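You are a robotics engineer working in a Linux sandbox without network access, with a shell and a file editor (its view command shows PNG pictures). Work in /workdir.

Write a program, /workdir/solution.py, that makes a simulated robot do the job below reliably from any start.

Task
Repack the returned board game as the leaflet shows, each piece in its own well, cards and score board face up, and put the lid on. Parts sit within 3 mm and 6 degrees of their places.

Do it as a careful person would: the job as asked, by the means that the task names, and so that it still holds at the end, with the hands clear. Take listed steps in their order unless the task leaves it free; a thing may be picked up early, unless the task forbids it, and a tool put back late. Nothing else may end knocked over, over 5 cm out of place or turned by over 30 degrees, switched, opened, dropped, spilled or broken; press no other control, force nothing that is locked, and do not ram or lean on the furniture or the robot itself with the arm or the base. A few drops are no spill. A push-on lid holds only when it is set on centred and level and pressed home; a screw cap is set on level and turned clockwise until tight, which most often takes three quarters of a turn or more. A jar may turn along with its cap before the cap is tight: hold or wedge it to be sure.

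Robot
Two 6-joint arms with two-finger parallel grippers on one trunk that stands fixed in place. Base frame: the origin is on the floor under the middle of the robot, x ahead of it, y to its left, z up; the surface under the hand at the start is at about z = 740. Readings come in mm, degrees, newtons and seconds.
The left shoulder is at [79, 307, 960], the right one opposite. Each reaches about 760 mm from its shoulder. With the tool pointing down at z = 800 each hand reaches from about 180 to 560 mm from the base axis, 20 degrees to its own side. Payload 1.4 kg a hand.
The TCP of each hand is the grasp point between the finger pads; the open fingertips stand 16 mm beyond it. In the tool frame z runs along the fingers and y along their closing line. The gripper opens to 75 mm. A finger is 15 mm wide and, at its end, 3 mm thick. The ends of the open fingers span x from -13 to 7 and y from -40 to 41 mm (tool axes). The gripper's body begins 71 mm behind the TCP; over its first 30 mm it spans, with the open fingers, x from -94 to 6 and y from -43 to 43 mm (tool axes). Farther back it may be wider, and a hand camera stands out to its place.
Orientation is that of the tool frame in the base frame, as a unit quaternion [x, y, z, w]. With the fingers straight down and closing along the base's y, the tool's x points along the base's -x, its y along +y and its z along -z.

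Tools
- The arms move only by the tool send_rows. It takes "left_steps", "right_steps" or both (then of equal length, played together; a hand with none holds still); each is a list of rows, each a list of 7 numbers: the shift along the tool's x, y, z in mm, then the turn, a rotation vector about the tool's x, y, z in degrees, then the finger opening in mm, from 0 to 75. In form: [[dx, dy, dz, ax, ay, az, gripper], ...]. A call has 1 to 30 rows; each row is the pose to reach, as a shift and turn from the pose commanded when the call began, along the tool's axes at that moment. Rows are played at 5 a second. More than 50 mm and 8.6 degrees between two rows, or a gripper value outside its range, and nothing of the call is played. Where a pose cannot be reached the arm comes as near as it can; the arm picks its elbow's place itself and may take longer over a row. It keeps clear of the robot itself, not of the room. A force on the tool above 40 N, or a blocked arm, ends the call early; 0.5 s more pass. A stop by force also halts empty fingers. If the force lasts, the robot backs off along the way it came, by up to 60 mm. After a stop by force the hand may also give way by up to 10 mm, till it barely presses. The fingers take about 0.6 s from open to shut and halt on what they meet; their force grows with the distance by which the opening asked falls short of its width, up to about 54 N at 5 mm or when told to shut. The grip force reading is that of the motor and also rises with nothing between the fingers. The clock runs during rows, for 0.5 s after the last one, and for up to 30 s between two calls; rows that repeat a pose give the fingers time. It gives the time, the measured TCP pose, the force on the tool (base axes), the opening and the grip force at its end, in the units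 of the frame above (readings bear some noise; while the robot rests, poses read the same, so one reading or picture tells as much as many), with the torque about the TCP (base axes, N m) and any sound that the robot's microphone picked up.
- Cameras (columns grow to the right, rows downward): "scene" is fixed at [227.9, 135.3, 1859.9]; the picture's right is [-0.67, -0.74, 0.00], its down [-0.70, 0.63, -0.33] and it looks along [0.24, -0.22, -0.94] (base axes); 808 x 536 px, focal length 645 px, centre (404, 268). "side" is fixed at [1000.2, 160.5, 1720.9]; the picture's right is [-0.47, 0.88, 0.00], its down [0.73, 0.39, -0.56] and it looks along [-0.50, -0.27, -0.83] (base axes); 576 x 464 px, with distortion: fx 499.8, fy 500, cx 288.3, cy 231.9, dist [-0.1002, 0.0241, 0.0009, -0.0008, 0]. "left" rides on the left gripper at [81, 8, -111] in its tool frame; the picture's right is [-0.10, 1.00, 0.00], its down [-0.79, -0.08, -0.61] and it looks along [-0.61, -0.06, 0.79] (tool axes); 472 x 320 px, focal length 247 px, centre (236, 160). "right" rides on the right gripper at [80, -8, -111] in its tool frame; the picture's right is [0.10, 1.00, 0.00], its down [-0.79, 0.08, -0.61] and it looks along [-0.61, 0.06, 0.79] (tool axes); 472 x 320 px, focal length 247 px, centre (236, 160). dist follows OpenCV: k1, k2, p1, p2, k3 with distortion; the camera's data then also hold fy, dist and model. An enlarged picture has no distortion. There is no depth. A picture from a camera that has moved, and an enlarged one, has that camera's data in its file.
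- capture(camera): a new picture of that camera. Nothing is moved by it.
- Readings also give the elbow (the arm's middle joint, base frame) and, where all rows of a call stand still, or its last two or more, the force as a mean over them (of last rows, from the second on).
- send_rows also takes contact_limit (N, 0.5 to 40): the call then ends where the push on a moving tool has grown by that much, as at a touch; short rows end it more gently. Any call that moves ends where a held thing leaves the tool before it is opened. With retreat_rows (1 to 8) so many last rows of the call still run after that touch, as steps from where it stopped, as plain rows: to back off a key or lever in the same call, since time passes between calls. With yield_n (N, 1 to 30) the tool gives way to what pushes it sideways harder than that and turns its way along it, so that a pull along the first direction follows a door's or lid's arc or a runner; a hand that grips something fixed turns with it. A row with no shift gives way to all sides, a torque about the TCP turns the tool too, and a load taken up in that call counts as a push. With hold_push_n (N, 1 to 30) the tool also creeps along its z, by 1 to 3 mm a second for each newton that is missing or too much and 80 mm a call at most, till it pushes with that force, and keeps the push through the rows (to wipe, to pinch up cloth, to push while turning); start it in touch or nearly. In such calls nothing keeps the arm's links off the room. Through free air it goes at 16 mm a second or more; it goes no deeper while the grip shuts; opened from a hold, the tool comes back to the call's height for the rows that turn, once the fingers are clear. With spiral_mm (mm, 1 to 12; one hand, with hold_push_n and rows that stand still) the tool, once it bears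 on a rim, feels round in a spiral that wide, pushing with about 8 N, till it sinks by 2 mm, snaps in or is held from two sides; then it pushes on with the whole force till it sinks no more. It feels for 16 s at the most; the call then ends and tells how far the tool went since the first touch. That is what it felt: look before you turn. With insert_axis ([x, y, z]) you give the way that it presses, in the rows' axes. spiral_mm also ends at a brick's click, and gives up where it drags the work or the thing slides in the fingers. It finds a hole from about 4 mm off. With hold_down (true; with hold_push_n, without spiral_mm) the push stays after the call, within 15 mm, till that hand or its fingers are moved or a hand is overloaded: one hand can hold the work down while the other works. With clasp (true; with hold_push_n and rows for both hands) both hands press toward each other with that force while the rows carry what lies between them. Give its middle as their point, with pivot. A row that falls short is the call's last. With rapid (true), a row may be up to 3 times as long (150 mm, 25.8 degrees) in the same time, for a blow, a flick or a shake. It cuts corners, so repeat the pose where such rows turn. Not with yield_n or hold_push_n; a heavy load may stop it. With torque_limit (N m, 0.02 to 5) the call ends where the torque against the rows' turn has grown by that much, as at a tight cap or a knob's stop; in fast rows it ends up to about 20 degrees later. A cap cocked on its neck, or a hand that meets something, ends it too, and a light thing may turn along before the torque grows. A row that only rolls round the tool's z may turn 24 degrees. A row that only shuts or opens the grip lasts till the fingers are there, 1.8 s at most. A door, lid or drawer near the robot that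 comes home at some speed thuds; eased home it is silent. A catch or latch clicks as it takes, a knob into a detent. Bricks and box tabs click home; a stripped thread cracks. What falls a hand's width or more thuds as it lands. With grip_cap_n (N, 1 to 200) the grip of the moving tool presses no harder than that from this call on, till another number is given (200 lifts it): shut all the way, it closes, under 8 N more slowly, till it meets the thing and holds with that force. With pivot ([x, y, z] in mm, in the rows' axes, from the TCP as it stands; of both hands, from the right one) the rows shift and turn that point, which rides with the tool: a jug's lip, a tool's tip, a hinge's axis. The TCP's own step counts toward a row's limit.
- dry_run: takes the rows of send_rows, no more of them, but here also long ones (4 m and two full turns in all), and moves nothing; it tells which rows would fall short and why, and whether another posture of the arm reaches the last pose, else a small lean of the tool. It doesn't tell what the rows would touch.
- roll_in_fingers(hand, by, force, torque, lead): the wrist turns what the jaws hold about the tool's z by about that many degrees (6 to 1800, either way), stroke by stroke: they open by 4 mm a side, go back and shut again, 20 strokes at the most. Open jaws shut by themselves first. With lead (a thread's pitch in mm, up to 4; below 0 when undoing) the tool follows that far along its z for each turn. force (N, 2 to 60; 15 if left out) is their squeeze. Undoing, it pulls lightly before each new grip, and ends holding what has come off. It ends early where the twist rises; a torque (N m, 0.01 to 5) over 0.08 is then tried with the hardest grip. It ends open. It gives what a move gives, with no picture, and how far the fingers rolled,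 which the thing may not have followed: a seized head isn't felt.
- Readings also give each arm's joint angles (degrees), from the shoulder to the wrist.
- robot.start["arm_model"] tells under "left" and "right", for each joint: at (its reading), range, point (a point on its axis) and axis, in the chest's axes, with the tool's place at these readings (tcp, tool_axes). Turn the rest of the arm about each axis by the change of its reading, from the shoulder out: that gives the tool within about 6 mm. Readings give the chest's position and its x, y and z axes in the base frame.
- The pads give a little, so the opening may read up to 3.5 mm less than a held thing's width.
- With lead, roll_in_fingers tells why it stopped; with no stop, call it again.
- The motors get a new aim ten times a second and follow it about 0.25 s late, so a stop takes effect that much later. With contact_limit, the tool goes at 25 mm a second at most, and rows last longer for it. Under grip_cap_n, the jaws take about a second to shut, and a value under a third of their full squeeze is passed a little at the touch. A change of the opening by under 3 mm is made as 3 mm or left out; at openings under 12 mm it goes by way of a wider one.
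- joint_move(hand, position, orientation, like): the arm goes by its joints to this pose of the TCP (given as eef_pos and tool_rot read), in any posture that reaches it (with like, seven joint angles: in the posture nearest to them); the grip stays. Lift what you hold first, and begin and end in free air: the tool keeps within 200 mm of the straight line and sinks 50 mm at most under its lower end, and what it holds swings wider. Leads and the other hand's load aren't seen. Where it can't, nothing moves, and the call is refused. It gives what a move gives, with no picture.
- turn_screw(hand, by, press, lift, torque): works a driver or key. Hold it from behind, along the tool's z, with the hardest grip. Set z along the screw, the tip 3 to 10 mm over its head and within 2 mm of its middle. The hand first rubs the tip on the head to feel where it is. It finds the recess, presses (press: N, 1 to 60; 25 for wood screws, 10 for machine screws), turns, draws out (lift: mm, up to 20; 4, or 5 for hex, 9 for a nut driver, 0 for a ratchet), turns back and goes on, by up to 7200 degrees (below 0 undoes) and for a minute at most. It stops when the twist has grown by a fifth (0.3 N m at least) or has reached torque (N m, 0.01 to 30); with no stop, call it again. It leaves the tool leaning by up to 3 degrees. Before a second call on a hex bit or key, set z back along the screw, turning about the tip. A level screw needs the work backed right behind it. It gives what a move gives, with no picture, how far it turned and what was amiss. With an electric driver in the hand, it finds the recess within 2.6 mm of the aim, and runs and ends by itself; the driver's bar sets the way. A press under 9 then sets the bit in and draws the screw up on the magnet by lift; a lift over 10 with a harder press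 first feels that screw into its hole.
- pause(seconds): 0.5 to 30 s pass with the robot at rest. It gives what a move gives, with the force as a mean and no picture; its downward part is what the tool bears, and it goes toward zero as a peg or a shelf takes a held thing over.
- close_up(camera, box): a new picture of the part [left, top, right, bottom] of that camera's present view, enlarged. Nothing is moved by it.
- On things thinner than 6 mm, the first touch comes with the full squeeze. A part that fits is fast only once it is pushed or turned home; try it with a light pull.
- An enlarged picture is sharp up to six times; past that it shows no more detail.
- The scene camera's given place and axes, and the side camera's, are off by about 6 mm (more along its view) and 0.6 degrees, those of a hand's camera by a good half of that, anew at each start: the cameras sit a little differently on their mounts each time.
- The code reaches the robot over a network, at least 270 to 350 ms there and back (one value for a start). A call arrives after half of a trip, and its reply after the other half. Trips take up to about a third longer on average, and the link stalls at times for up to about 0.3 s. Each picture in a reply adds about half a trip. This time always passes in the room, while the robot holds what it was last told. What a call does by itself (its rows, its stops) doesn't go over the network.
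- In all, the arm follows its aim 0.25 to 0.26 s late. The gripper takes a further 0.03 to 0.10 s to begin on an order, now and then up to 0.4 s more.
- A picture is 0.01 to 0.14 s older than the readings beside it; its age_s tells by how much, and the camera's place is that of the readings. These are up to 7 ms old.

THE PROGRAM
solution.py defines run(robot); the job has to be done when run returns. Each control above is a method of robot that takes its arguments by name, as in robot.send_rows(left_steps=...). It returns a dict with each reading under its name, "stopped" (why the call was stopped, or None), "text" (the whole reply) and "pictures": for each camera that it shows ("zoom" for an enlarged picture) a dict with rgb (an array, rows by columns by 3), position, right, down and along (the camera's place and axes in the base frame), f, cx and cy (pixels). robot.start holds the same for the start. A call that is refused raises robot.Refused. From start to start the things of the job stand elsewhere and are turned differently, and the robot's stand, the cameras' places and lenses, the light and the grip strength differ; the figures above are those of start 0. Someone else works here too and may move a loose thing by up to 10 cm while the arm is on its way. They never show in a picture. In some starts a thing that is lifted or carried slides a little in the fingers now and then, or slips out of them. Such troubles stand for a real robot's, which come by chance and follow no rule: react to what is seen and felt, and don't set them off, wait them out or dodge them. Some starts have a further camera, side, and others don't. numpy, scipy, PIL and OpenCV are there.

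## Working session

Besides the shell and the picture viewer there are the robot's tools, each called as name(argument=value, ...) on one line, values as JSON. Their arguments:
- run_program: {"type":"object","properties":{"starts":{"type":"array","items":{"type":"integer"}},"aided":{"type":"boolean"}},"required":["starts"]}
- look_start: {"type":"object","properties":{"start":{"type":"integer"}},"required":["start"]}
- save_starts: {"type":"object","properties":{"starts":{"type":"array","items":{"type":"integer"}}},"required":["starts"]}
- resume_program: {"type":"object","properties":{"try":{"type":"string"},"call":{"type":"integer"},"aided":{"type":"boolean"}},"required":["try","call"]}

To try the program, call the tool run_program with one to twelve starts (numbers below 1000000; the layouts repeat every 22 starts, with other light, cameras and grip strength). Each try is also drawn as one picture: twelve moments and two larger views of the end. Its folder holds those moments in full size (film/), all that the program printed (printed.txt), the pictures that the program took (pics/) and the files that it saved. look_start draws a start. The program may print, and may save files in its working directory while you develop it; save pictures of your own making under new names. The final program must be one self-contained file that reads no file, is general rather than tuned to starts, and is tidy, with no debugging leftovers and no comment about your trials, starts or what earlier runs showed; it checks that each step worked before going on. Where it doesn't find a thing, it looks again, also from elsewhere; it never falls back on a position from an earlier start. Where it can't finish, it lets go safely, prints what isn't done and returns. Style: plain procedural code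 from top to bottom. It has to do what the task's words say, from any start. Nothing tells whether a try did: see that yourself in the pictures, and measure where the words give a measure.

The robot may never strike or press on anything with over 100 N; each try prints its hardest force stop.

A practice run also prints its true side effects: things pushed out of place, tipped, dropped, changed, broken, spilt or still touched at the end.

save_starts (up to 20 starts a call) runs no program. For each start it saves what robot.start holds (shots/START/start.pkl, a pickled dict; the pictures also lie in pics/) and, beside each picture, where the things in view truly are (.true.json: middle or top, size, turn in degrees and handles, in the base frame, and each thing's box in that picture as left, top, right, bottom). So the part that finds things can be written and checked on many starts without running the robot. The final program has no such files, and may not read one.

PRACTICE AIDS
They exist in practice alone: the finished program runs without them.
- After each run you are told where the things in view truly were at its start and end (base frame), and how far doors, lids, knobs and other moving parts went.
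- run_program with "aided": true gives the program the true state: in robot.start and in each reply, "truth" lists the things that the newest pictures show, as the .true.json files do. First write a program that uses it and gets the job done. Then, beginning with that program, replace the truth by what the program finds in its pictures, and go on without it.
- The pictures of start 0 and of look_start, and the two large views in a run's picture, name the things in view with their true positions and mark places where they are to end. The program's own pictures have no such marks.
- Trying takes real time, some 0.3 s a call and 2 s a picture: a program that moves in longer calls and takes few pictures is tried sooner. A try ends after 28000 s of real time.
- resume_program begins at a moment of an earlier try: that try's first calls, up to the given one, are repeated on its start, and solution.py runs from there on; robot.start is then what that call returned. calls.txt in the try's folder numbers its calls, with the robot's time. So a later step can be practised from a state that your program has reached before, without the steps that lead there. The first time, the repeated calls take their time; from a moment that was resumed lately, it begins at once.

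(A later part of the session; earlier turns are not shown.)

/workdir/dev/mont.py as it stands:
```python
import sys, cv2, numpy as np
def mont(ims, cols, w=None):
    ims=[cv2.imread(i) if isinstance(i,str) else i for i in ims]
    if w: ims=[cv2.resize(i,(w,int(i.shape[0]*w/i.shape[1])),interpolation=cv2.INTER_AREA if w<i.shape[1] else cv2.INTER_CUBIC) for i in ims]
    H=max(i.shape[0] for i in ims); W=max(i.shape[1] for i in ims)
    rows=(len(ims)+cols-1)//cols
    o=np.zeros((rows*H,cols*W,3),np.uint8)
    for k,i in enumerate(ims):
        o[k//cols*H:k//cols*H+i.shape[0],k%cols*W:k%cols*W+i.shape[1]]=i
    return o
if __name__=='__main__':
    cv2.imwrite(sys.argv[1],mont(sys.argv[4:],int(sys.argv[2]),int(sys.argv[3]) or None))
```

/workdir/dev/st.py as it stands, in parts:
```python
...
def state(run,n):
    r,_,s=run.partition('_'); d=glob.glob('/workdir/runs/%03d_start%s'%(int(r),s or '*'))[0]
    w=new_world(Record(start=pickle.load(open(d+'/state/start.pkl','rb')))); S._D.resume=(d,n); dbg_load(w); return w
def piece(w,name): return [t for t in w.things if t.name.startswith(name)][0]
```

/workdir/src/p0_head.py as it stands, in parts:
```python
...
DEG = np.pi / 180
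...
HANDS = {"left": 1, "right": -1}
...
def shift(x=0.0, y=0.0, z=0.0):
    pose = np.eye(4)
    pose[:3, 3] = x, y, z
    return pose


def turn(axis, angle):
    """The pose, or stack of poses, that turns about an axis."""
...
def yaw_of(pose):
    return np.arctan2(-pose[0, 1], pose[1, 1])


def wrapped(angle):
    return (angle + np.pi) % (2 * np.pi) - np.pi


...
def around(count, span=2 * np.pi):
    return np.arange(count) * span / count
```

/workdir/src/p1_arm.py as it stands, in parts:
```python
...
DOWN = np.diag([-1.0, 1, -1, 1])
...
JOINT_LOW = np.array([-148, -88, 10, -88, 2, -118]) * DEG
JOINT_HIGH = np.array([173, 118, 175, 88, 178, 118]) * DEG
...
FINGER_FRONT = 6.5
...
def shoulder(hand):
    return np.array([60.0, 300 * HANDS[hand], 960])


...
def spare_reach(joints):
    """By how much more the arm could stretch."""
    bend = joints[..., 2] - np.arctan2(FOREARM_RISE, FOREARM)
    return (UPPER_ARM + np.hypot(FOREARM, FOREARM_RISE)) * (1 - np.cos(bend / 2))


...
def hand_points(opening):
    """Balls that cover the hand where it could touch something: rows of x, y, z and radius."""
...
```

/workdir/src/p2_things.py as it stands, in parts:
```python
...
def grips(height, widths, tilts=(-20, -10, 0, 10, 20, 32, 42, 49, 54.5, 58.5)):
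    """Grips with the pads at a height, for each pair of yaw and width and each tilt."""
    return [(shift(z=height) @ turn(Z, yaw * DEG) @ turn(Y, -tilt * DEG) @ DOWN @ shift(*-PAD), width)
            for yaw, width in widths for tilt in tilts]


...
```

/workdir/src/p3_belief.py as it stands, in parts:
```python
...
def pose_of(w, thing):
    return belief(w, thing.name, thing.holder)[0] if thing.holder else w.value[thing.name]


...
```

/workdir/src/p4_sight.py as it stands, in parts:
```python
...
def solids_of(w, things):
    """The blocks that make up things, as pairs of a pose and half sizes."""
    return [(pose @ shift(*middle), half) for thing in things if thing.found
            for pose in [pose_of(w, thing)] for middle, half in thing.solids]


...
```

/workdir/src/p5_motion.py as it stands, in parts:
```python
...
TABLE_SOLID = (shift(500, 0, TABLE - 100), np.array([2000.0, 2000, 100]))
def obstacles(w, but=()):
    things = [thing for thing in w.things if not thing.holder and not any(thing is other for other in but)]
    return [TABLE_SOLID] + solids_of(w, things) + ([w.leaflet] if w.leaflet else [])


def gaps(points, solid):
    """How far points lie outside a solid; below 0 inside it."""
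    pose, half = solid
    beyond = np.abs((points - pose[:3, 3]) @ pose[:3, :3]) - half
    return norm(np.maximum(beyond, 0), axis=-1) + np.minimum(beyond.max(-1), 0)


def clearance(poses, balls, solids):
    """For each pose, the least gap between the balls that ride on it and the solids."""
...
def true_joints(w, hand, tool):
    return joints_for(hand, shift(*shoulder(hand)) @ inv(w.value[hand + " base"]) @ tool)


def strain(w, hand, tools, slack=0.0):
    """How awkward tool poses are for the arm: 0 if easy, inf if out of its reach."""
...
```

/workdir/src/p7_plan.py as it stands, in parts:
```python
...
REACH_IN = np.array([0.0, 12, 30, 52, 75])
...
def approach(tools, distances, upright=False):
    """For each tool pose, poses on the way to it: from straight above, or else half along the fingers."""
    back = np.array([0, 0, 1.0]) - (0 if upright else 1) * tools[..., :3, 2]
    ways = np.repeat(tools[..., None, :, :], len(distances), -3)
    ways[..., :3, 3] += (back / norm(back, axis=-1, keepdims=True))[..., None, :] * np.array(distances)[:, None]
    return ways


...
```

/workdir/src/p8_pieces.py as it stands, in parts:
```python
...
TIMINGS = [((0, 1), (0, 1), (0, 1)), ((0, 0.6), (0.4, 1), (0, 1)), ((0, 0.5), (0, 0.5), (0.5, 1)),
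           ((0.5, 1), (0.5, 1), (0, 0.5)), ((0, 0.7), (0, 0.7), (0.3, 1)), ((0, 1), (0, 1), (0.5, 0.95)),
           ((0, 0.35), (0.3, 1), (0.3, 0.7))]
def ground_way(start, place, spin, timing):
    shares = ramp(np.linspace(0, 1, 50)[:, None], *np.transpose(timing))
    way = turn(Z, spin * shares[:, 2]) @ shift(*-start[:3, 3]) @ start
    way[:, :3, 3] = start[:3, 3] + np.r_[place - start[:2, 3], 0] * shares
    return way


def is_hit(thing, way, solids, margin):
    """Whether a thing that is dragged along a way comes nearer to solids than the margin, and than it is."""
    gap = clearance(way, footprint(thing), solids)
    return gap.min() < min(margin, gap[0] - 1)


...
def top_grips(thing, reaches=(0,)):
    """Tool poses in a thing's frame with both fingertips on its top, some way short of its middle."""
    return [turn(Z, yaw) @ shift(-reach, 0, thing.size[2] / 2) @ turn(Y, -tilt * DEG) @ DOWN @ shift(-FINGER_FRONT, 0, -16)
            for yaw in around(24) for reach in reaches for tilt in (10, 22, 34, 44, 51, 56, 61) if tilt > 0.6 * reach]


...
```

```bash
cd /workdir; cat src/p9_box.py; cat dev/dbg.py dev/st.py dev/refit.py dev/log.sh dev/build.py
```

```text
# ---------------------------------------------------------------- pulling the box within reach

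WORK_PLACES = [(x, y) for x in (310, 340) for y in (0, 40, -40, 80, -80)]


def work_yaw(w):
    """The box is to stand across the robot's front, that way round which is nearer to how the lid lies."""
    if w.work_yaw is None:
        w.work_yaw = np.copysign(90 * DEG, yaw_of(pose_of(w, w.lid)))
    return w.work_yaw


def box_is_placed(w):
    pose, slack = pose_of(w, w.box), 25 if any(piece.packed for piece in w.pieces) else 10
    return (abs(pose[0, 3] - 325) < 15 + slack and abs(pose[1, 3]) < 80 + slack
            and abs(wrapped(yaw_of(pose) - work_yaw(w))) < 0.6 * slack * DEG)


def box_ways(w):
    """Ways of the box to a work place, each with its cost and the pieces that stand in it."""
    start = pose_of(w, w.box)
    spin = wrapped(work_yaw(w) - yaw_of(start))
    fixed = solids_of(w, [w.lid]) + [w.leaflet]
    options = []
    for spin in [spin] + [spin - np.copysign(2 * np.pi, spin)] * int(abs(spin) > 110 * DEG):
        for x, y in WORK_PLACES:
            for timing in TIMINGS:
                way = ground_way(start, np.array([x, y]), spin, timing)
                blockers = [piece for piece in w.pieces
                            if not piece.packed and is_hit(w.box, way, solids_of(w, [piece]), 13)]
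                cost = 3 * len(blockers) + 20 * is_hit(w.box, way, fixed, 8) + abs(spin) / 2
                options.append((cost + (x - 310) / 30 + (y / 60) ** 2 + 0.1 * TIMINGS.index(timing), way, blockers))
    return possible(options)


def drag_box(w, way, hand, grip):
    take_over(w, hand)
    w.arms[hand].opening = 20.0
    travel(w, hand, approach(way[0] @ grip, [90])[0])
    locate(w, hand, w.box)
    for distance in (22, 0):
        goal = approach(pose_of(w, w.box) @ grip, [distance])[0]
        close_in(w, hand, shift(*PAD), goal @ shift(*PAD), 1.5, 2, pace=8)
        if distance:
            see(w, hand, w.box)
    set_fingers(w, hand, 0, 3, grip_cap_n=45)
    tools = [tool_pose(w, hand)]
    for pose in way[:0:-4][::-1]:
        tools += between(tools[-1], pose @ grip, 10, 4)
    suppose(w, w.box, way[-1], flat_spread(8, 5))
    lead(w, {hand: tools[1:]}, 2)
    close_in(w, hand, inv(grip), way[-1], (5, 5, 50), (90, 90, 2), 2)
    moved = tool_pose(w, hand) @ inv(grip)
    suppose(w, w.box, on_table(*moved[:2, 3], yaw_of(moved)), flat_spread(6, 4))
    follow_box(w)
    set_fingers(w, hand, 20, 2)
    slide(w, hand, approach(tool_pose(w, hand), [75])[0], 10)
    locate(w, hand, w.box)
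    follow_box(w)


def place_box(w):
    """Takes the box one step towards a place that both hands reach well."""
    for cost, way, blockers in box_ways(w)[:25]:
        dbg("BOX", round(cost, 1), way[-1][:2, 3], [b.name for b in blockers])  #DBG
        if blockers:
            swept = [(raised(pose, 20), w.box.size / 2 + 8) for pose in way[::-5]]
            for piece in blockers:
                if set_aside(w, piece, ways_in(w, piece, way[-1]), swept):
                    return
            return make_room(w, blockers[0], swept)
        plan = dragging_plan(w, w.box, way, [grip for grip, _ in w.box.grips], 20)
        if plan:
            hand, grip, end = plan
            dbg("DRAG", hand, end, grip[:3, 3], np.degrees(np.arccos(-grip[2, 2])).round())  #DBG
            return drag_box(w, way[:end], hand, grip)
    make_room(w, w.box)


# ---------------------------------------------------------------- the lid

SQUEEZE, COCK = 15.0, 12.0
BEND = np.array([0.3, 0.1, 0.1, 0.4, 1.2, 0.6]) * DEG
LID_HALF_HEIGHT = LID_SIZE[2] / 2


def clasp_tip(hand):
    """The outer edge of the inner fingertip, with which a wide open hand bears on the lid's side."""
    return np.array([1, -40.4 * HANDS[hand], 16])


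def clasp_grip(w, hand, tilt, gap):
    """The tool's pose in the lid's frame, with its fingertip a gap away from the lid's side."""
    side = HANDS[hand]
    return (turn(Z, 90 * DEG - work_yaw(w)) @ shift(side * (LID_SIZE[0] / 2 + gap), 0, 8) @ turn(Y, 10 * DEG * side)
            @ turn(Z, -90 * DEG) @ turn(Y, -tilt * DEG) @ DOWN @ shift(*-clasp_tip(hand)))


def clasp_plan(w, lid):
    """The cost of lifting the lid from a pose onto the box between both hands, and each hand's tilt."""
    seat = pose_of(w, w.box) @ w.lid.seat
    poses = np.array([lid, raised(lid, 90), raised(seat, 70), seat])
    total, tilts = 0, {}
    for hand in HANDS:
        options = []
        for tilt in (12, 0, 22):
            tools = np.concatenate([poses @ clasp_grip(w, hand, tilt, gap) for gap in (18, -SQUEEZE)])
            cost = strain(w, hand, tools).max() + 0.02 * abs(tilt - 12)
            if np.isfinite(cost) and clearance(tools[:2], hand_points(75), solids_of(w, [w.box]) + [w.leaflet]).min() > 8:
                options.append((cost, tilt))
        cost, tilts[hand] = min(options, default=(np.inf, 0))
        total += cost
    return total, tilts


def pull_lid(w):
    """Slides the lid towards a place where both hands can lift it."""
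    start = pose_of(w, w.lid)
    spin = wrapped(work_yaw(w) - yaw_of(start))
    fixed = solids_of(w, [w.box]) + [w.leaflet]
    options = []
    for x in range(340, 581, 30):
        for y in range(-260, 261, 40):
            ways = [ground_way(start, np.array([x, y]), spin, timing) for timing in TIMINGS]
            cost = clasp_plan(w, ways[0][-1])[0] + norm((x, y) - start[:2, 3]) / 300
            if np.isfinite(cost):
                options += islice(((cost, way) for way in ways if not is_hit(w.lid, way, fixed, 16)), 1)
    if not pull(w, w.lid, [way for _, way in possible(options)[:8]], (0, 30), 75, 14):
        raise Trouble("no hand can pull the lid within reach")


def pair_pose(w):
    """A frame between the two fingertips that clasp the lid."""
    left, right = (tool_pose(w, hand) @ shift(*clasp_tip(hand)) for hand in HANDS)
    across = (left - right)[:3, 3]
    ahead = np.cross(across, (left + right)[:3, 2])
    axes = np.stack([across, ahead, np.cross(across, ahead)], 1)
    pose = shift(*(left + right)[:3, 3] / 2)
    pose[:3, :3] = axes / norm(axes, axis=0)
    return pose


def move_lid(w, goals, pace):
    """Carries the clasped lid through poses."""
    start, held = pose_of(w, w.lid), inv(pair_pose(w)) @ pose_of(w, w.lid)
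    way = [start]
    for goal in goals:
        way += between(way[-1], goal, pace, pace / 2)
    lead(w, {hand: [pose @ inv(start) @ tool_pose(w, hand) for pose in way[1:]] for hand in HANDS}, 2, True)
    suppose(w, w.lid, pair_pose(w) @ held, spread(1 + 0.02 * pace * len(way), 0.5 + 0.04 * len(way)))
    for hand in HANDS:
        at = w.index[hand + " bend"]
        w.cov[at, at] += np.diag((BEND / 3) ** 2)


def see_lid(w):
    """Looks at the lid and the box with all cameras, and gives the lid's shift and turn from its seat."""
    seen = 0
    for camera in ("scene", "left", "right"):
        view = take_view(w, camera) if camera in HANDS else view_of(w, camera, w.lid, 15)
        seen += fit(w, view, w.lid, reach=5, need=0.35, surprise=7) >= 0.35
        fit(w, view, w.box, reach=3, need=0.6, surprise=5)
    if seen < 2:
        raise Trouble("the lid is not where it should be")
    off = as_step(inv(pose_of(w, w.box) @ w.lid.seat) @ pose_of(w, w.lid)) / spread(1, 1)
    dbg("LID", off, [w.arms[h].force.tolist() for h in HANDS], *[w.value[h + " bend"] / DEG for h in HANDS])  #DBG
    return off


def clasp_lid(w, tilts):
    for hand in HANDS:
        w.arms[hand].opening = 75.0
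        rise(w, hand)
        travel(w, hand, raised(pose_of(w, w.lid) @ clasp_grip(w, hand, tilts[hand], 18), 75))
        locate(w, hand, w.lid)
    for hand in HANDS:
        tip = shift(*clasp_tip(hand))
        for gap, height in ((14, 12), (6, 0)):
            goal = raised(pose_of(w, w.lid) @ clasp_grip(w, hand, tilts[hand], gap), height)
            close_in(w, hand, tip, goal @ tip, 1.5, 1, pace=8)
            if height:
                see(w, hand, w.lid)
    lead(w, {hand: [pose_of(w, w.lid) @ clasp_grip(w, hand, tilts[hand], gap) for gap in np.linspace(5, -SQUEEZE, 10)]
             for hand in HANDS}, 2)
    w.clasped = True
    for hand in HANDS:
        forget(w, hand + " bend", BEND)
    loosen(w, w.lid, flat_spread(3, 1))
    see_lid(w)


def unclasp_lid(w):
    """Moves the hands apart and up."""
    outward = pair_pose(w)[:3, 0]
    w.clasped = False
    for hand in HANDS:
        forget(w, hand + " bend")
        w.value[hand + " bend"][:] = 0
    for move in (lambda side: shift(*outward * side * 14), lambda side: shift(z=70)):
        lead(w, {hand: between(tool_pose(w, hand), move(side) @ tool_pose(w, hand), 4, 2) for hand, side in HANDS.items()})


def cocked(w, corner, aside, depth, rise):
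    """The lid's pose with one corner lowest: aside from the box's corner, a depth below its rim,
    and with the two next corners higher by the rise."""
    inside = corner * (LID_SIZE[:2] / 2 - WALL)
    outside = corner * np.array([BOX_X, BOX_Y]) * (1 + aside / 90)
    tilt = turn(Y, rise / 2 / inside[0]) @ turn(X, -rise / 2 / inside[1])
    return pose_of(w, w.box) @ shift(*outside, BOX_TOP - depth) @ tilt @ shift(*-inside, LID_HALF_HEIGHT)


def hook_lid_on(w, aside):
    """Hooks one corner of the lid over the box, draws it against both walls there, and lowers the rest."""
    corner = np.sign(pose_of(w, w.box)[:2, :2].T @ (-1, 1))
    move_lid(w, [cocked(w, corner, aside, -20, COCK)], 8)
    for depth in (-6, 1, 8):
        see_lid(w)
        move_lid(w, [cocked(w, corner, aside, depth, COCK)], 2)
    see_lid(w)
    loosen(w, w.box, flat_spread(4, 1))
    move_lid(w, [cocked(w, corner, -2, 8, COCK), cocked(w, corner, -3, 8, COCK / 2), cocked(w, corner, -4, 11, 0)], 1)
    for _ in range(3):
        see_lid(w)
        height, lean = lid_height(w)
        if height < 5 or height + 100 * lean > LID_SIZE[2] - WALL - 2:
            break
        lid = pose_of(w, w.lid)
        move_lid(w, [on_table(*lid[:2, 3], yaw_of(lid)) @ raised(w.lid.seat, max(height - 12, 1))], 2)
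    return height < 15


def lid_height(w):
    """How high the lid is above its seat, and how far it leans."""
    lid = pose_of(w, w.lid)
    return lid[2, 3] - TABLE - w.lid.seat[2, 3], np.arccos(min(lid[2, 2], 1))


def lift_lid_on(w, tilts):
    """Lifts the lid between both hands and sets it on the box; if it does not go on, it is laid down again."""
    for hand in HANDS:
        park(w, hand)
    see(w, "scene", w.box, 20)
    clasp_lid(w, tilts)
    lying = pose_of(w, w.lid)
    lifted = raised(lying, TABLE + CARRY_HEIGHT + 10 + LID_HALF_HEIGHT - lying[2, 3])
    for _ in range(2):
        move_lid(w, [lifted], 6)
    see_lid(w)
    if not hook_lid_on(w, 3 + w.lid.tries / 2):
        move_lid(w, [raised(pose_of(w, w.lid), lifted[2, 3] - pose_of(w, w.lid)[2, 3]), lifted, raised(lying, 8)], 6)
        see_lid(w)
        move_lid(w, [raised(lying, -1)], 2)
        raise Trouble("the lid does not go over the box")
    unclasp_lid(w)
    suppose(w, w.lid, pose_of(w, w.lid), spread((1, 1, 5), 1.5))


def press_lid(w):
    """Presses the lid home with two fingertips, and looks whether it is."""
    lid = pose_of(w, w.lid)
    plans = [(*best_way(w, hand, approach(lid @ np.array(top_grips(w.lid)), REACH_IN), 75, [], obstacles(w, w.things)), hand)
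             for hand in HANDS]
    _, k, hand = min(plans)
    grip = top_grips(w.lid)[k]
    take_over(w, hand)
    travel(w, hand, approach(lid @ grip, REACH_IN)[-1])
    see(w, hand, w.lid)
    lid = pose_of(w, w.lid)
    home = on_table(*lid[:2, 3], yaw_of(lid)) @ w.lid.seat
    close_in(w, hand, np.eye(4), raised(lid @ grip, 2), 2, 2, pace=8)
    tool = tool_pose(w, hand)
    lead(w, {hand: between(tool, raised(home @ grip, -10), 2, 2)}, 4)
    dbg("PRESS", w.arms[hand].force, (tool - tool_pose(w, hand))[:3, 3])  #DBG
    slide(w, hand, approach(tool, REACH_IN)[-1], 8)
    suppose(w, w.lid, home, spread((2, 2, 4), 1.5))
    see(w, hand, w.lid)
    park(w, hand)
    see(w, "scene", w.lid, 20)
    height, lean = lid_height(w)
    dbg("HOME", height, lean / DEG)  #DBG
    w.lid.packed = abs(height) < 2.5 and lean < 1.2 * DEG


def close_box(w):
    """Takes the lid one step towards its place on the box."""
    cost, tilts = clasp_plan(w, pose_of(w, w.lid))
    dbg("CLASP", round(cost, 1), tilts, pose_of(w, w.lid)[:3, 3], yaw_of(pose_of(w, w.lid)) / DEG)  #DBG
    if cost > 1 + w.lid.tries / 2:
        return pull_lid(w)
    lift_lid_on(w, tilts)
    press_lid(w)
import os as _os, pickle as _pickle, time as _time
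_D=Record(n=0,log=None,save=True,last=None,keep=True,t0=_time.time())
np.set_printoptions(precision=2,suppress=True,linewidth=200)
def dbg(*a):
    if _D.log is None: _D.log=open('log.txt','w') if _D.save else open('/dev/null','w')
    print(*a,*(['t=%.0f/%.0f'%(getattr(_D,'clock',0),_time.time()-_D.t0)] if a and str(a[0]).isupper() else []),file=_D.log,flush=True)
def dbg_fit(w,view,thing,L):
    if L['need']==np.inf and _D.save: return
    _D.n+=1; _D.last=L
    st=as_step(inv(L['expected'])@L['pose']); R=L['world'][:3,:3]
    dbg('  fit',_D.n,view.camera,thing.name,'f%d n%d share %.2f'%(view.f,len(L['points']),L['share']),'step',R@st[:3],R@st[3:]/DEG,'chi %.1f'%np.sqrt(st@inv(L['prior'])@st),'' if L['share']>=L['need'] else 'REJECT')
    im=np.clip(view.rgb[...,::-1],0,255).astype(np.uint8).copy()
    for u,e,c in zip(project(view,carry(L['pose'],L['points'])),L['errors'],L['clear']):
        cv2.circle(im,(int(u[0]*4-2),int(u[1]*4-2)),3,(0,255,0) if abs(e)<L['tolerance'] and c>.3 else (255,0,255),-1,cv2.LINE_AA,2)
    cv2.putText(im,'%d %s %.2f'%(_D.n,thing.name,L['share']),(4,16),0,.55,(255,255,255),1,cv2.LINE_AA)
    _D.im=im
    if _D.save:
        _os.makedirs('dbg',exist_ok=True); cv2.imwrite('dbg/%04d.jpg'%_D.n,im,[1,85])
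        if _D.keep: _pickle.dump(dict(view=Record(**{**view.__dict__,'rgb':np.round(view.rgb).astype(np.uint8)}),name=thing.name,pose=L['pose'],expected=L['expected'],prior=L['prior'],outlines=L['outlines'],camera=L['camera'],solids=L['solids'],share=L['share'],held=thing.holder,width={h:a.width for h,a in w.arms.items()},mount=w.value.get(view.camera)),open('dbg/%04d.pkl'%_D.n,'wb'))
def dbg_play(w,paths,reply):
    for h in paths:
        e=as_step(inv(w.arms[h].command)@read_pose(reply,h))
        bad=reply['stopped'] or [k for k in reply if 'out of reach' in k]
        if bad or norm(reply[h+'_wrist_force'])>14: dbg('  play',h,'t=%.0f'%reply['clock'],'err',w.arms[h].command[:3,:3]@e[:3],'F',reply[h+'_wrist_force'],bad or '')
    _D.clock=reply['clock']
    if _D.save:
        with open('joints.txt','a') as f:
            for h in paths: print(_D.calls,h,len(paths[h]),*np.round(commanded_joints(w,h)/DEG,3),*np.round(w.arms[h].joints/DEG,3),*reply[h+'_wrist_force'],*np.round(tool_pose(w,h)[:3,3],2),file=f)
def dbg_state(w):
    for h in HANDS: dbg(h,'off',w.value[h+' offset']/DEG,'base',as_step(shift(*-shoulder(h))@w.value[h+' base'])/spread(1,1),'mount',w.value[h][:3,3],'given',w.arms[h].mount[:3,3])
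    for t in w.things: dbg('   ',t.name,t.found and (pose_of(w,t)[:3,3],round(yaw_of(pose_of(w,t))/DEG,1),round(pose_of(w,t)[2,2],2)),'packed' if t.packed else '')
    dbg('leaflet',w.leaflet and (w.leaflet[0][:3,3],yaw_of(w.leaflet[0])/DEG,w.leaflet[1]))

_D.resume=None
class _Count:
    def __init__(s,robot):
        s._r=robot; s._n=0; s.start=robot.start; s.Refused=robot.Refused
        if _D.resume: s._n=_D.resume[1]; s.start=_pickle.load(open(_D.resume[0]+'/state/start.pkl','rb'))
        _os.makedirs('state',exist_ok=True); _pickle.dump({k:v for k,v in s.start.items()},open('state/start.pkl','wb'))
    def __getattr__(s,k):
        f=getattr(s._r,k)
        def g(**kw):
            s._n+=1; _D.calls=s._n
            r=f(**kw)
            for key in r:
                if 'sound' in key or 'heard' in key: dbg('  sound',key,r[key])
            return r
        return g
_STATIC=('parts','marks','solids','rests','turns','grips','seat','rim','size','edges','kinds','round')
def dbg_save(w):
    d={k:v for k,v in w.__dict__.items() if k not in ('robot','box','lid','pieces','things')}
    th=[{k:v for k,v in t.__dict__.items() if k not in _STATIC} for t in w.things]
    _pickle.dump((d,th),open('state/%04d.pkl'%w.robot._n,'wb')); dbg('== state',w.robot._n)
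def dbg_load(w):
    if not _D.resume: return True
    d,th=_pickle.load(open('%s/state/%04d.pkl'%_D.resume,'rb')); w.__dict__.update(d)
    for t,x in zip(w.things,th): t.__dict__.update(x)
    for h in HANDS:
        if h+' bend' not in w.value: add_unknown(w,h+' bend',np.zeros(6),np.zeros(6))
    return False
import sys,pickle,glob; sys.path[:0]=['/workdir','/workdir/dev']
import solution as S; from solution import *
S._D.save=False
def state(run,n):
    r,_,s=run.partition('_'); d=glob.glob('/workdir/runs/%03d_start%s'%(int(r),s or '*'))[0]
    w=new_world(Record(start=pickle.load(open(d+'/state/start.pkl','rb')))); S._D.resume=(d,n); dbg_load(w); return w
def piece(w,name): return [t for t in w.things if t.name.startswith(name)][0]
import sys,pickle,glob; sys.path[:0]=['/workdir','/workdir/dev']
import solution as S; from solution import *
S._D.save=False
def things():
    b=new_box(); P=new_pieces(); b.edges,b.kinds=box_edges(P); return {t.name:t for t in [b,new_lid()]+P}
TH=things()
def load(run,n):
    d=pickle.load(open(glob.glob('/workdir/runs/%03d_*'%run)[0]+'/dbg/%04d.pkl'%n,'rb')) if isinstance(run,int) else pickle.load(open(run+'/dbg/%04d.pkl'%n,'rb'))
    d['view'].rgb=d['view'].rgb.astype(np.float32); return d
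def refit(d,reach=2.5):
    t=TH[d['name']]
    S.camera_belief=lambda w,c:(d['camera'],np.zeros((6,6)))
    S.belief=lambda w,n,h:(d['camera']@d['expected'],np.eye(6))
    S.hand_outlines=lambda w,v:d['outlines']; S.solids_of=lambda w,x:d['solids']
    w=Record(cov=d['prior']-np.diag(spread(.08,.05)**2),things=[],arms={},value={})
    s=S.fit(w,d['view'],t,reach=reach,need=2)
    return s,S._D.last,S._D.im
# usage: log.sh run[_start] [grep -v pattern]
r=${1%%_*}; s=${1#*_}; [ "$s" = "$1" ] && s='*'
f=$(ls -d /workdir/runs/$(printf %03d $r)_start$s | head -1)/log.txt
sed -n '/^leaflet\|^== state/,$p' $f | grep -v '^search\|^    [a-z]\|^left off\|^right off\|^leaflet' | grep -v "${2:-@@@}" | sed 's/  */ /g; s/\[ /[/g; s/ \]/]/g; s/\([0-9]\.[0-9][0-9]\)[0-9]*/\1/g' | cut -c1-150
import sys,glob,re
final='final' in sys.argv
src=''.join(open(f).read() for f in sorted(glob.glob('/workdir/src/p*.py')))
if final: src=''.join(l for l in src.splitlines(True) if '#DBG' not in l)
else: src+='\n\n'+open('/workdir/dev/dbg.py').read()
src=src.rstrip()+'\n'
for a in sys.argv[1:]:
    if a.endswith('.py'): src+='\n\n'+open(a).read()
for a in sys.argv[1:]:
    if re.fullmatch(r'\d+(_\d+)?:\d+',a):
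        r,n=a.split(':'); n=int(n); r,_,s=r.partition('_'); d=glob.glob('/workdir/runs/%03d_start%s'%(int(r),s or '*'))[0]; src+='_D.resume=(%r,%d)\n'%(d,n); print(d)
open('/workdir/solution.py','w').write(src)
print(len(src.splitlines()),'lines')
```

```bash
cd /workdir; sh dev/log.sh 33_10 | grep -n "" | sed -n '/PACK tub/,$p' | head -90
```

```text
95:PACK tub 0.2 left 10.0 t=286/130
96: again tub [0.94, 0.95] [0.96, 0.96, 0.96]
97: fit 92 left tub f759 n161 share 0.96 step [3.98 1.36 0.23] [0.03 -0.07 -0.] chi 0.5 
98: fit 93 left tub f905 n158 share 0.98 step [-0.22 -0.64 0.13] [-0.08 -0.04 -0.03] chi 0.8 
99: fit 94 left tub f835 n159 share 0.94 step [-0.03 0.26 0.35] [-0.1 -0.06 0.04] chi 0.9 
100: grip error [-0.07 -0.93 0.03 0.63 0.78 -0.52]
101: width 34.5 36
102: fit 95 left tub f692 n121 share 0.92 step [0.07 0.46 0.29] [-0.06 -0.85 0.01] chi 1.3 
103: slide? 0.92 0.92 [-0.42 -0.03 -0.37 0.78 0.28 0.13] 1.0
104: fit 96 left tub f692 n121 share 0.92 step [0.07 0.47 0.28] [-0.03 -0.91 0.01] chi 1.1 
105: fit 97 left tub f692 n122 share 0.74 step [0.02 -0.03 -0.13] [-0.21 -0.02 -0.] chi 0.2 
106: slide? 0.73 0.74 [-0.02 0.01 0.13 0.14 -0.16 0.02] 0.4
107: fit 98 left tub f692 n121 share 0.73 step [-0.01 -0.01 -0.09] [-0.1 -0.04 0.] chi 0.3 
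108: fit 99 left box f247 n356 share 0.84 step [-0.72 1.33 -0.36] [0.12 0.16 -0.04] chi 1.5 
109: fit 100 left box f247 n282 share 0.79 step [-0.49 0.4 -0.06] [0.01 0.1 -0.01] chi 0.8 
110: fit 101 left tub f563 n121 share 0.60 step [0.1 -0.06 -0.04] [0.06 0.02 0.] chi 0.5 
111: fit 102 left box f563 n124 share 0.92 step [-0.32 -0.11 0.05] [-0.01 0.05 -0.06] chi 0.6 
112: look [0.95 -0.1 0.85] [-0.37 -0.34 1.83] [0.2 0.3 1.4]
113: fit 103 left tub f563 n77 share 0.00 step [0.21 -0.32 -0.21] [2.62 2.64 -0.01] chi 4.2 REJECT
114:SLID? lost
115: fit 104 left tub f692 n78 share 0.81 step [-1.67 1.88 -2.52] [9.99 10.53 -0.23] chi 2.0 
116: slide? 0.66 0.81 [0.09 0.19 1.61 0.28 -11.49 0.34] 42.6
117:SLID [0.09 0.19 1.61 0.28 -11.49 0.34] t=327/148
118: fit 105 left tub f722 n89 share 0.69 step [-0.16 0.05 -1.83] [2.86 3.25 -0.17] chi 0.9 
119: slide? 0.56 0.69 [-0.82 -0.02 1.41 0.23 -7.68 0.21] 28.1
120:SLID [-0.82 -0.02 1.41 0.23 -7.68 0.21] t=330/150
121: fit 106 left tub f750 n124 share 0.63 step [-2.63 2.41 2.32] [13.45 13.35 -0.25] chi 2.4 
122: slide? 0.74 0.63 [-0.02 -0.12 -3.1 -0.29 18.94 0.4] 19.0
123: fit 107 left tub f750 n91 share 0.74 step [-0.07 -0.05 -0.08] [-0.15 0.04 -0.05] chi 0.5 
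124: fit 108 left tub f750 n121 share 0.62 step [-0.23 2.55 3.45] [19.07 0.11 0.07] chi 2.4 
125: slide? 0.81 0.62 [-0.09 -0.14 -3.21 -0.52 19.06 0.33] 18.6
126: fit 109 left tub f750 n79 share 0.81 step [-0.15 0.11 -0.16] [1.1 0.03 0.] chi 1.6 
127: fit 110 left box f311 n275 share 0.80 step [0.29 -0.01 0.2] [0.04 -0.1 -0.2] chi 1.3 
128: fit 111 left box f305 n251 share 0.81 step [0.04 0.14 0.14] [-0.01 -0.01 0.01] chi 0.5 
129: fit 112 left tub f605 n103 share 0.59 step [-0.07 0.07 0.11] [-0.12 -0.05 -0.] chi 0.6 
130: fit 113 left box f605 n109 share 0.83 step [0.11 -0.23 0.1] [-0.02 -0.06 -0.17] chi 1.3 
131: look [0.09 -0.12 1.37] [-1.04 -0.31 1.52] [-2.7 6.4 1.6]
132: fit 114 left tub f605 n79 share 0.77 step [-0.02 0.21 -0.3] [1.56 -0.02 0.] chi 1.8 
133: fit 115 left box f605 n112 share 0.81 step [-0.07 -0.08 0.1] [0.04 -0.06 -0.1] chi 0.9 
134: look [-1.17 -0.32 1.38] [-1.57 -0.82 2.19] [-2.9 5. 0.4]
135: fit 116 left tub f602 n111 share 0.51 step [-0.04 0.05 0.09] [0.84 0.08 0.] chi 0.8 
136: fit 117 left box f602 n108 share 0.84 step [0.13 -0.41 0.53] [-0.04 -0.09 -0.04] chi 1.1 
137: look [-2.04 -0.7 1.41] [-0.25 0.01 1.43] [1.8 -1.9 -2.5]
138: fit 118 left tub f600 n79 share 0.70 step [0.05 -0.21 0.15] [-1.59 -0.09 -0.02] chi 1.6 
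139: fit 119 left box f600 n130 share 0.82 step [-0.04 -0.01 0.38] [0.12 -0.08 -0.19] chi 1.5 
140: look [1.59 0.99 1.31] [-1.36 -0.57 -5.33] [-0.5 0.5 3.1]
141: fit 120 left box f247 n275 share 0.00 step [-4.16 2.47 -1.11] [0.64 0.55 -0.33] chi 5.2 REJECT
142: fit 121 left box f247 n274 share 0.80 step [-5.05 2.76 0.3] [-0.08 -0.07 -0.97] chi 1.7 
143: fit 122 left box f822 n74 share 0.74 step [0.17 0. 0.45] [0.05 -0.16 0.02] chi 1.7 
144: fit 123 left tub f822 n112 share 0.42 step [0.31 -5.09 0.01] [-1.33 0.3 -0.1] chi 3.8 REJECT
145:SEAT tub False 0.42 [0. -0. 0.] t=359/166
146:TROUBLE the tub has not settled in its well t=359/166
147: fit 124 left box f247 n532 share 0.82 step [0.91 0.78 -0.2] [0.03 -0.08 0.22] chi 1.1 
148: fit 125 left box f1057 n109 share 0.69 step [0.29 -0.14 0.08] [0.04 -0.12 0.09] chi 1.5 
149: fit 126 left tub f1057 n111 share 0.32 step [0.25 -4.75 -0.26] [-0.37 0.81 -0.07] chi 3.6 REJECT
150:SEAT tub False 0.32 [0. 0. -0.] t=381/177
151:NEAR tub 0.7 0.69 [251.42 -30.4 781.29] [0.99 0.03 -0.1] t=381/180
152: fit 127 left tub f872 n49 share 0.69 step [-0.8 1.72 -0.92] [-0.51 6.57 -2.89] chi 0.6 
153: fit 128 left box f451 n384 share 0.82 step [-1.39 0.13 -0.25] [0.05 0.24 0.09] chi 1.4 
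154: fit 129 left tub f1046 n140 share 0.14 step [0.34 1.62 3.05] [-0.01 0.12 -0.08] chi 0.9 REJECT
155: fit 130 left tub f1046 n138 share 0.14 step [-1.2 1.31 6.37] [-0.04 0.14 -0.19] chi 1.0 REJECT
156: again tub [0.32] [0.33, 0.15]
157: fit 131 left tub f1046 n133 share 0.33 step [-12.66 19.61 55.49] [-0.26 -17.03 0.28] chi 4.4 REJECT
158: fit 132 left box f429 n518 share 0.86 step [0.55 -0.48 -0.24] [-0.14 -0.04 -0.02] chi 1.3 
159: fit 133 left box f958 n109 share 0.66 step [-0. -0.06 -0.04] [-0.01 0.06 -0.01] chi 0.7 
160: fit 134 left tub f958 n108 share 0.23 step [1.62 -2.9 0.75] [0.43 -0.48 -0.1] chi 2.8 REJECT
161:SEAT tub False 0.23 [0. 0. -0.] t=394/184
162:NEAR tub 0.48 0.46 [312.83 19.34 782.72] [0.29 0.85 -0.43] t=394/187
163: fit 135 left box f463 n342 share 0.84 step [0.89 -0.91 0.03] [-0.23 -0.07 0.01] chi 1.8 
164: fit 136 left box f967 n136 share 0.86 step [0.14 -0.56 -0.17] [0.02 -0.13 0.03] chi 2.0 
165: fit 137 left tub f967 n69 share 0.30 step [0.75 -1.52 0.64] [0.46 -0.42 -0.04] chi 1.7 REJECT
166:SEAT tub False 0.3 [0. 0. 0.] t=401/189
167:NEAR tub 0.72 0.51 [261.16 31.37 779.97] [-0.76 -0.58 -0.29] t=401/191
168: fit 138 left tub f1083 n69 share 0.57 step [0.6 1.39 0.55] [-0.01 0.39 5.11] chi 1.6 
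169:== state 261
170:PACK tub inf None None t=416/200
171:STAGE tub inf None None t=416/200
172:TROUBLE no hand can grip the tub t=416/200
173:== state 264
174:PACK tub inf None None t=422/202
175:STAGE tub inf None None t=422/202
176:TROUBLE no hand can grip the tub t=422/202
177:== state 265
178:PACK tub inf None None t=422/203
179:STAGE tub inf None None t=422/203
180:TROUBLE no hand can grip the tub t=422/203
181:== state 266
182:PACK tub inf None None t=422/204
183:STAGE tub inf None None t=422/204
184:TROUBLE no hand can grip the tub t=422/204
```

```bash
cd /workdir; cat > dev/tt.py <<'E'
from st import *
w=state('33_16',327)
p=piece(w,'second')
start=pose_of(w,p); print(start[:3,3],yaw_of(start)/DEG, w.leaflet[0][:3,3],yaw_of(w.leaflet[0])/DEG,w.leaflet[1])
for t in w.things: print(t.name,t.packed,pose_of(w,t)[:3,3])
away = min((start[:2, 3] - shoulder(hand)[:2] for hand in HANDS), key=norm); print(norm(away))
ways = [ground_way(start, start[:2, 3] - turn(Z, aside * DEG)[:2, :2] @ away * length / norm(away), 0, TIMINGS[0])
            for length in (90, 50) for aside in (0, -25, 25, -50, 50)]
print([is_hit(p, way, obstacles(w, [p])[1:], 20) for way in ways])
G=np.array(top_grips(p,(0,2)))
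for h in HANDS:
    c=strain(w,h,start@G); ok=np.isfinite(c); print(h,ok.sum())
    for g in G[ok]:
        t=start@g; ws=approach(t,REACH_IN)
        print(np.degrees(np.arccos(-g[2,2])).round(), strain(w,h,ws), clearance(ws,hand_points(6),obstacles(w,[p])), clearance(ws,hand_points(6),solids_of(w,[p])))
print(gaps(start[:3,3],w.leaflet))
E
python dev/tt.py; ls runs/033_start16/
```

```text
[759.47 173.49 749.  ] 47.36679798166884 [875.57 -91.71 890.  ] -3.0 [150.  223.1 150. ]
box False [309.87 -81.6  739.85]
lid False [ 580.8  -356.44  756.05]
orange cards True [341.99 -17.64 762.63]
purple cards True [341.55 -95.64 762.94]
tub True [ 341.18 -159.66  759.19]
timer True [ 292.27 -143.37  761.16]
first die True [ 259.54 -127.42  762.1 ]
second die False [759.47 173.49 749.  ]
green pawn False [403.74 202.48 756.05]
red pawn False [ 419.44 -204.98  756.  ]
blue pawn False [267.22  68.08 756.  ]
yellow pawn False [489.14 130.43 756.  ]
score board False [ 434.8  -383.33  745.98]
710.8154297807207
[np.False_, np.False_, np.True_, np.False_, np.True_, np.False_, np.False_, np.True_, np.False_, np.True_]
left 6
61.0 [1.7  1.03 0.36 0.02 0.  ] [ 0.22 10.56 26.07 36.84 45.58] [-0.   10.34 26.19 47.37 50.  ]
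61.0 [1.48 0.86 0.26 0.   0.  ] [ 0.22 10.56 26.07 38.68 46.89] [-0.   10.34 26.59 48.06 50.  ]
61.0 [0.83 0.36 0.02 0.   0.  ] [ 0.24 10.58 17.44 26.43 37.11] [-0.   10.34 26.02 46.97 50.  ]
61.0 [0.67 0.26 0.   0.   0.  ] [ 0.24 10.58 18.88 28.2  38.72] [-0.   10.34 26.32 47.61 50.  ]
61.0 [1.24 0.66 0.15 0.   0.  ] [ 0.25  8.26  8.09 15.72 26.53] [ 0.   10.34 26.14 46.94 50.  ]
61.0 [1.05 0.53 0.09 0.   0.  ] [ 0.25  8.07  8.93 17.49 28.45] [ 0.   10.34 26.41 47.56 50.  ]
right 0
35.66202921469929
calls.txt
dbg
film
film.png
joints.txt
log.txt
pics
printed.txt
solution.py
state
```

```bash
cd /workdir; cat > dev/tt.py <<'E'
from st import *
w=state('33_16',327)
p=piece(w,'second')
start=pose_of(w,p); h='left'
for tilt in (48,51,54,56,58,61):
  best=[]
  for yaw in around(72):
    g=turn(Z, yaw) @ shift(0, 0, 9) @ turn(Y, -tilt * DEG) @ DOWN @ shift(-FINGER_FRONT, 0, -16)
    t=start@g; j=true_joints(w,h,t)-w.value[h+' offset']
    if np.isfinite(j).all() and (np.minimum(j - JOINT_LOW, JOINT_HIGH - j)>0).all(): best.append((round(spare_reach(j),1),round(np.degrees(wrapped(yaw+yaw_of(start)))),(j/DEG).round().tolist(),clearance(t[None],hand_points(6),[TABLE_SOLID])))
  print(tilt,max(best,default=None))
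for g,_ in p.grips[-4:]:
  for t in start@p.turns@g:
    j=true_joints(w,h,t)-w.value[h+' offset']
    if np.isfinite(j).all(): print(spare_reach(j),j/DEG)
print('diag')
for g,_ in p.grips[-4:]:
  for t in start@p.turns@turn(Z,33*DEG)@g:
    j=true_joints(w,h,t)-w.value[h+' offset']
    if np.isfinite(j).all(): print(spare_reach(j),j/DEG,clearance(t[None],hand_points(30),[TABLE_SOLID]))
E
python dev/tt.py; python dev/mont.py v/a.png 4 472 $(for i in 0096 0098 0101 0103 0104 0105 0106 0107 0109 0112 0116 0118; do echo runs/033_start10/dbg/$i.jpg; done)
```

```text
48 None
51 None
54 (np.float64(0.0), -13, [9.0, 92.0, 15.0, 23.0, 85.0, -5.0], array([18.]))
56 (np.float64(6.2), -8, [10.0, 85.0, 32.0, 12.0, 90.0, -1.0], array([13.19]))
58 (np.float64(12.3), -13, [9.0, 82.0, 39.0, 5.0, 85.0, -5.0], array([8.01]))
61 (np.float64(20.7), -13, [9.0, 79.0, 46.0, -3.0, 84.0, -4.0], array([0.24]))
diag
0.19401413431141745 [ 9.33 92.6  16.9  19.98 87.62 -2.57] [4.28]
11.377866641391643 [ 9.34 83.89 37.86  3.73 87.66 -2.61] [-5.96]
```

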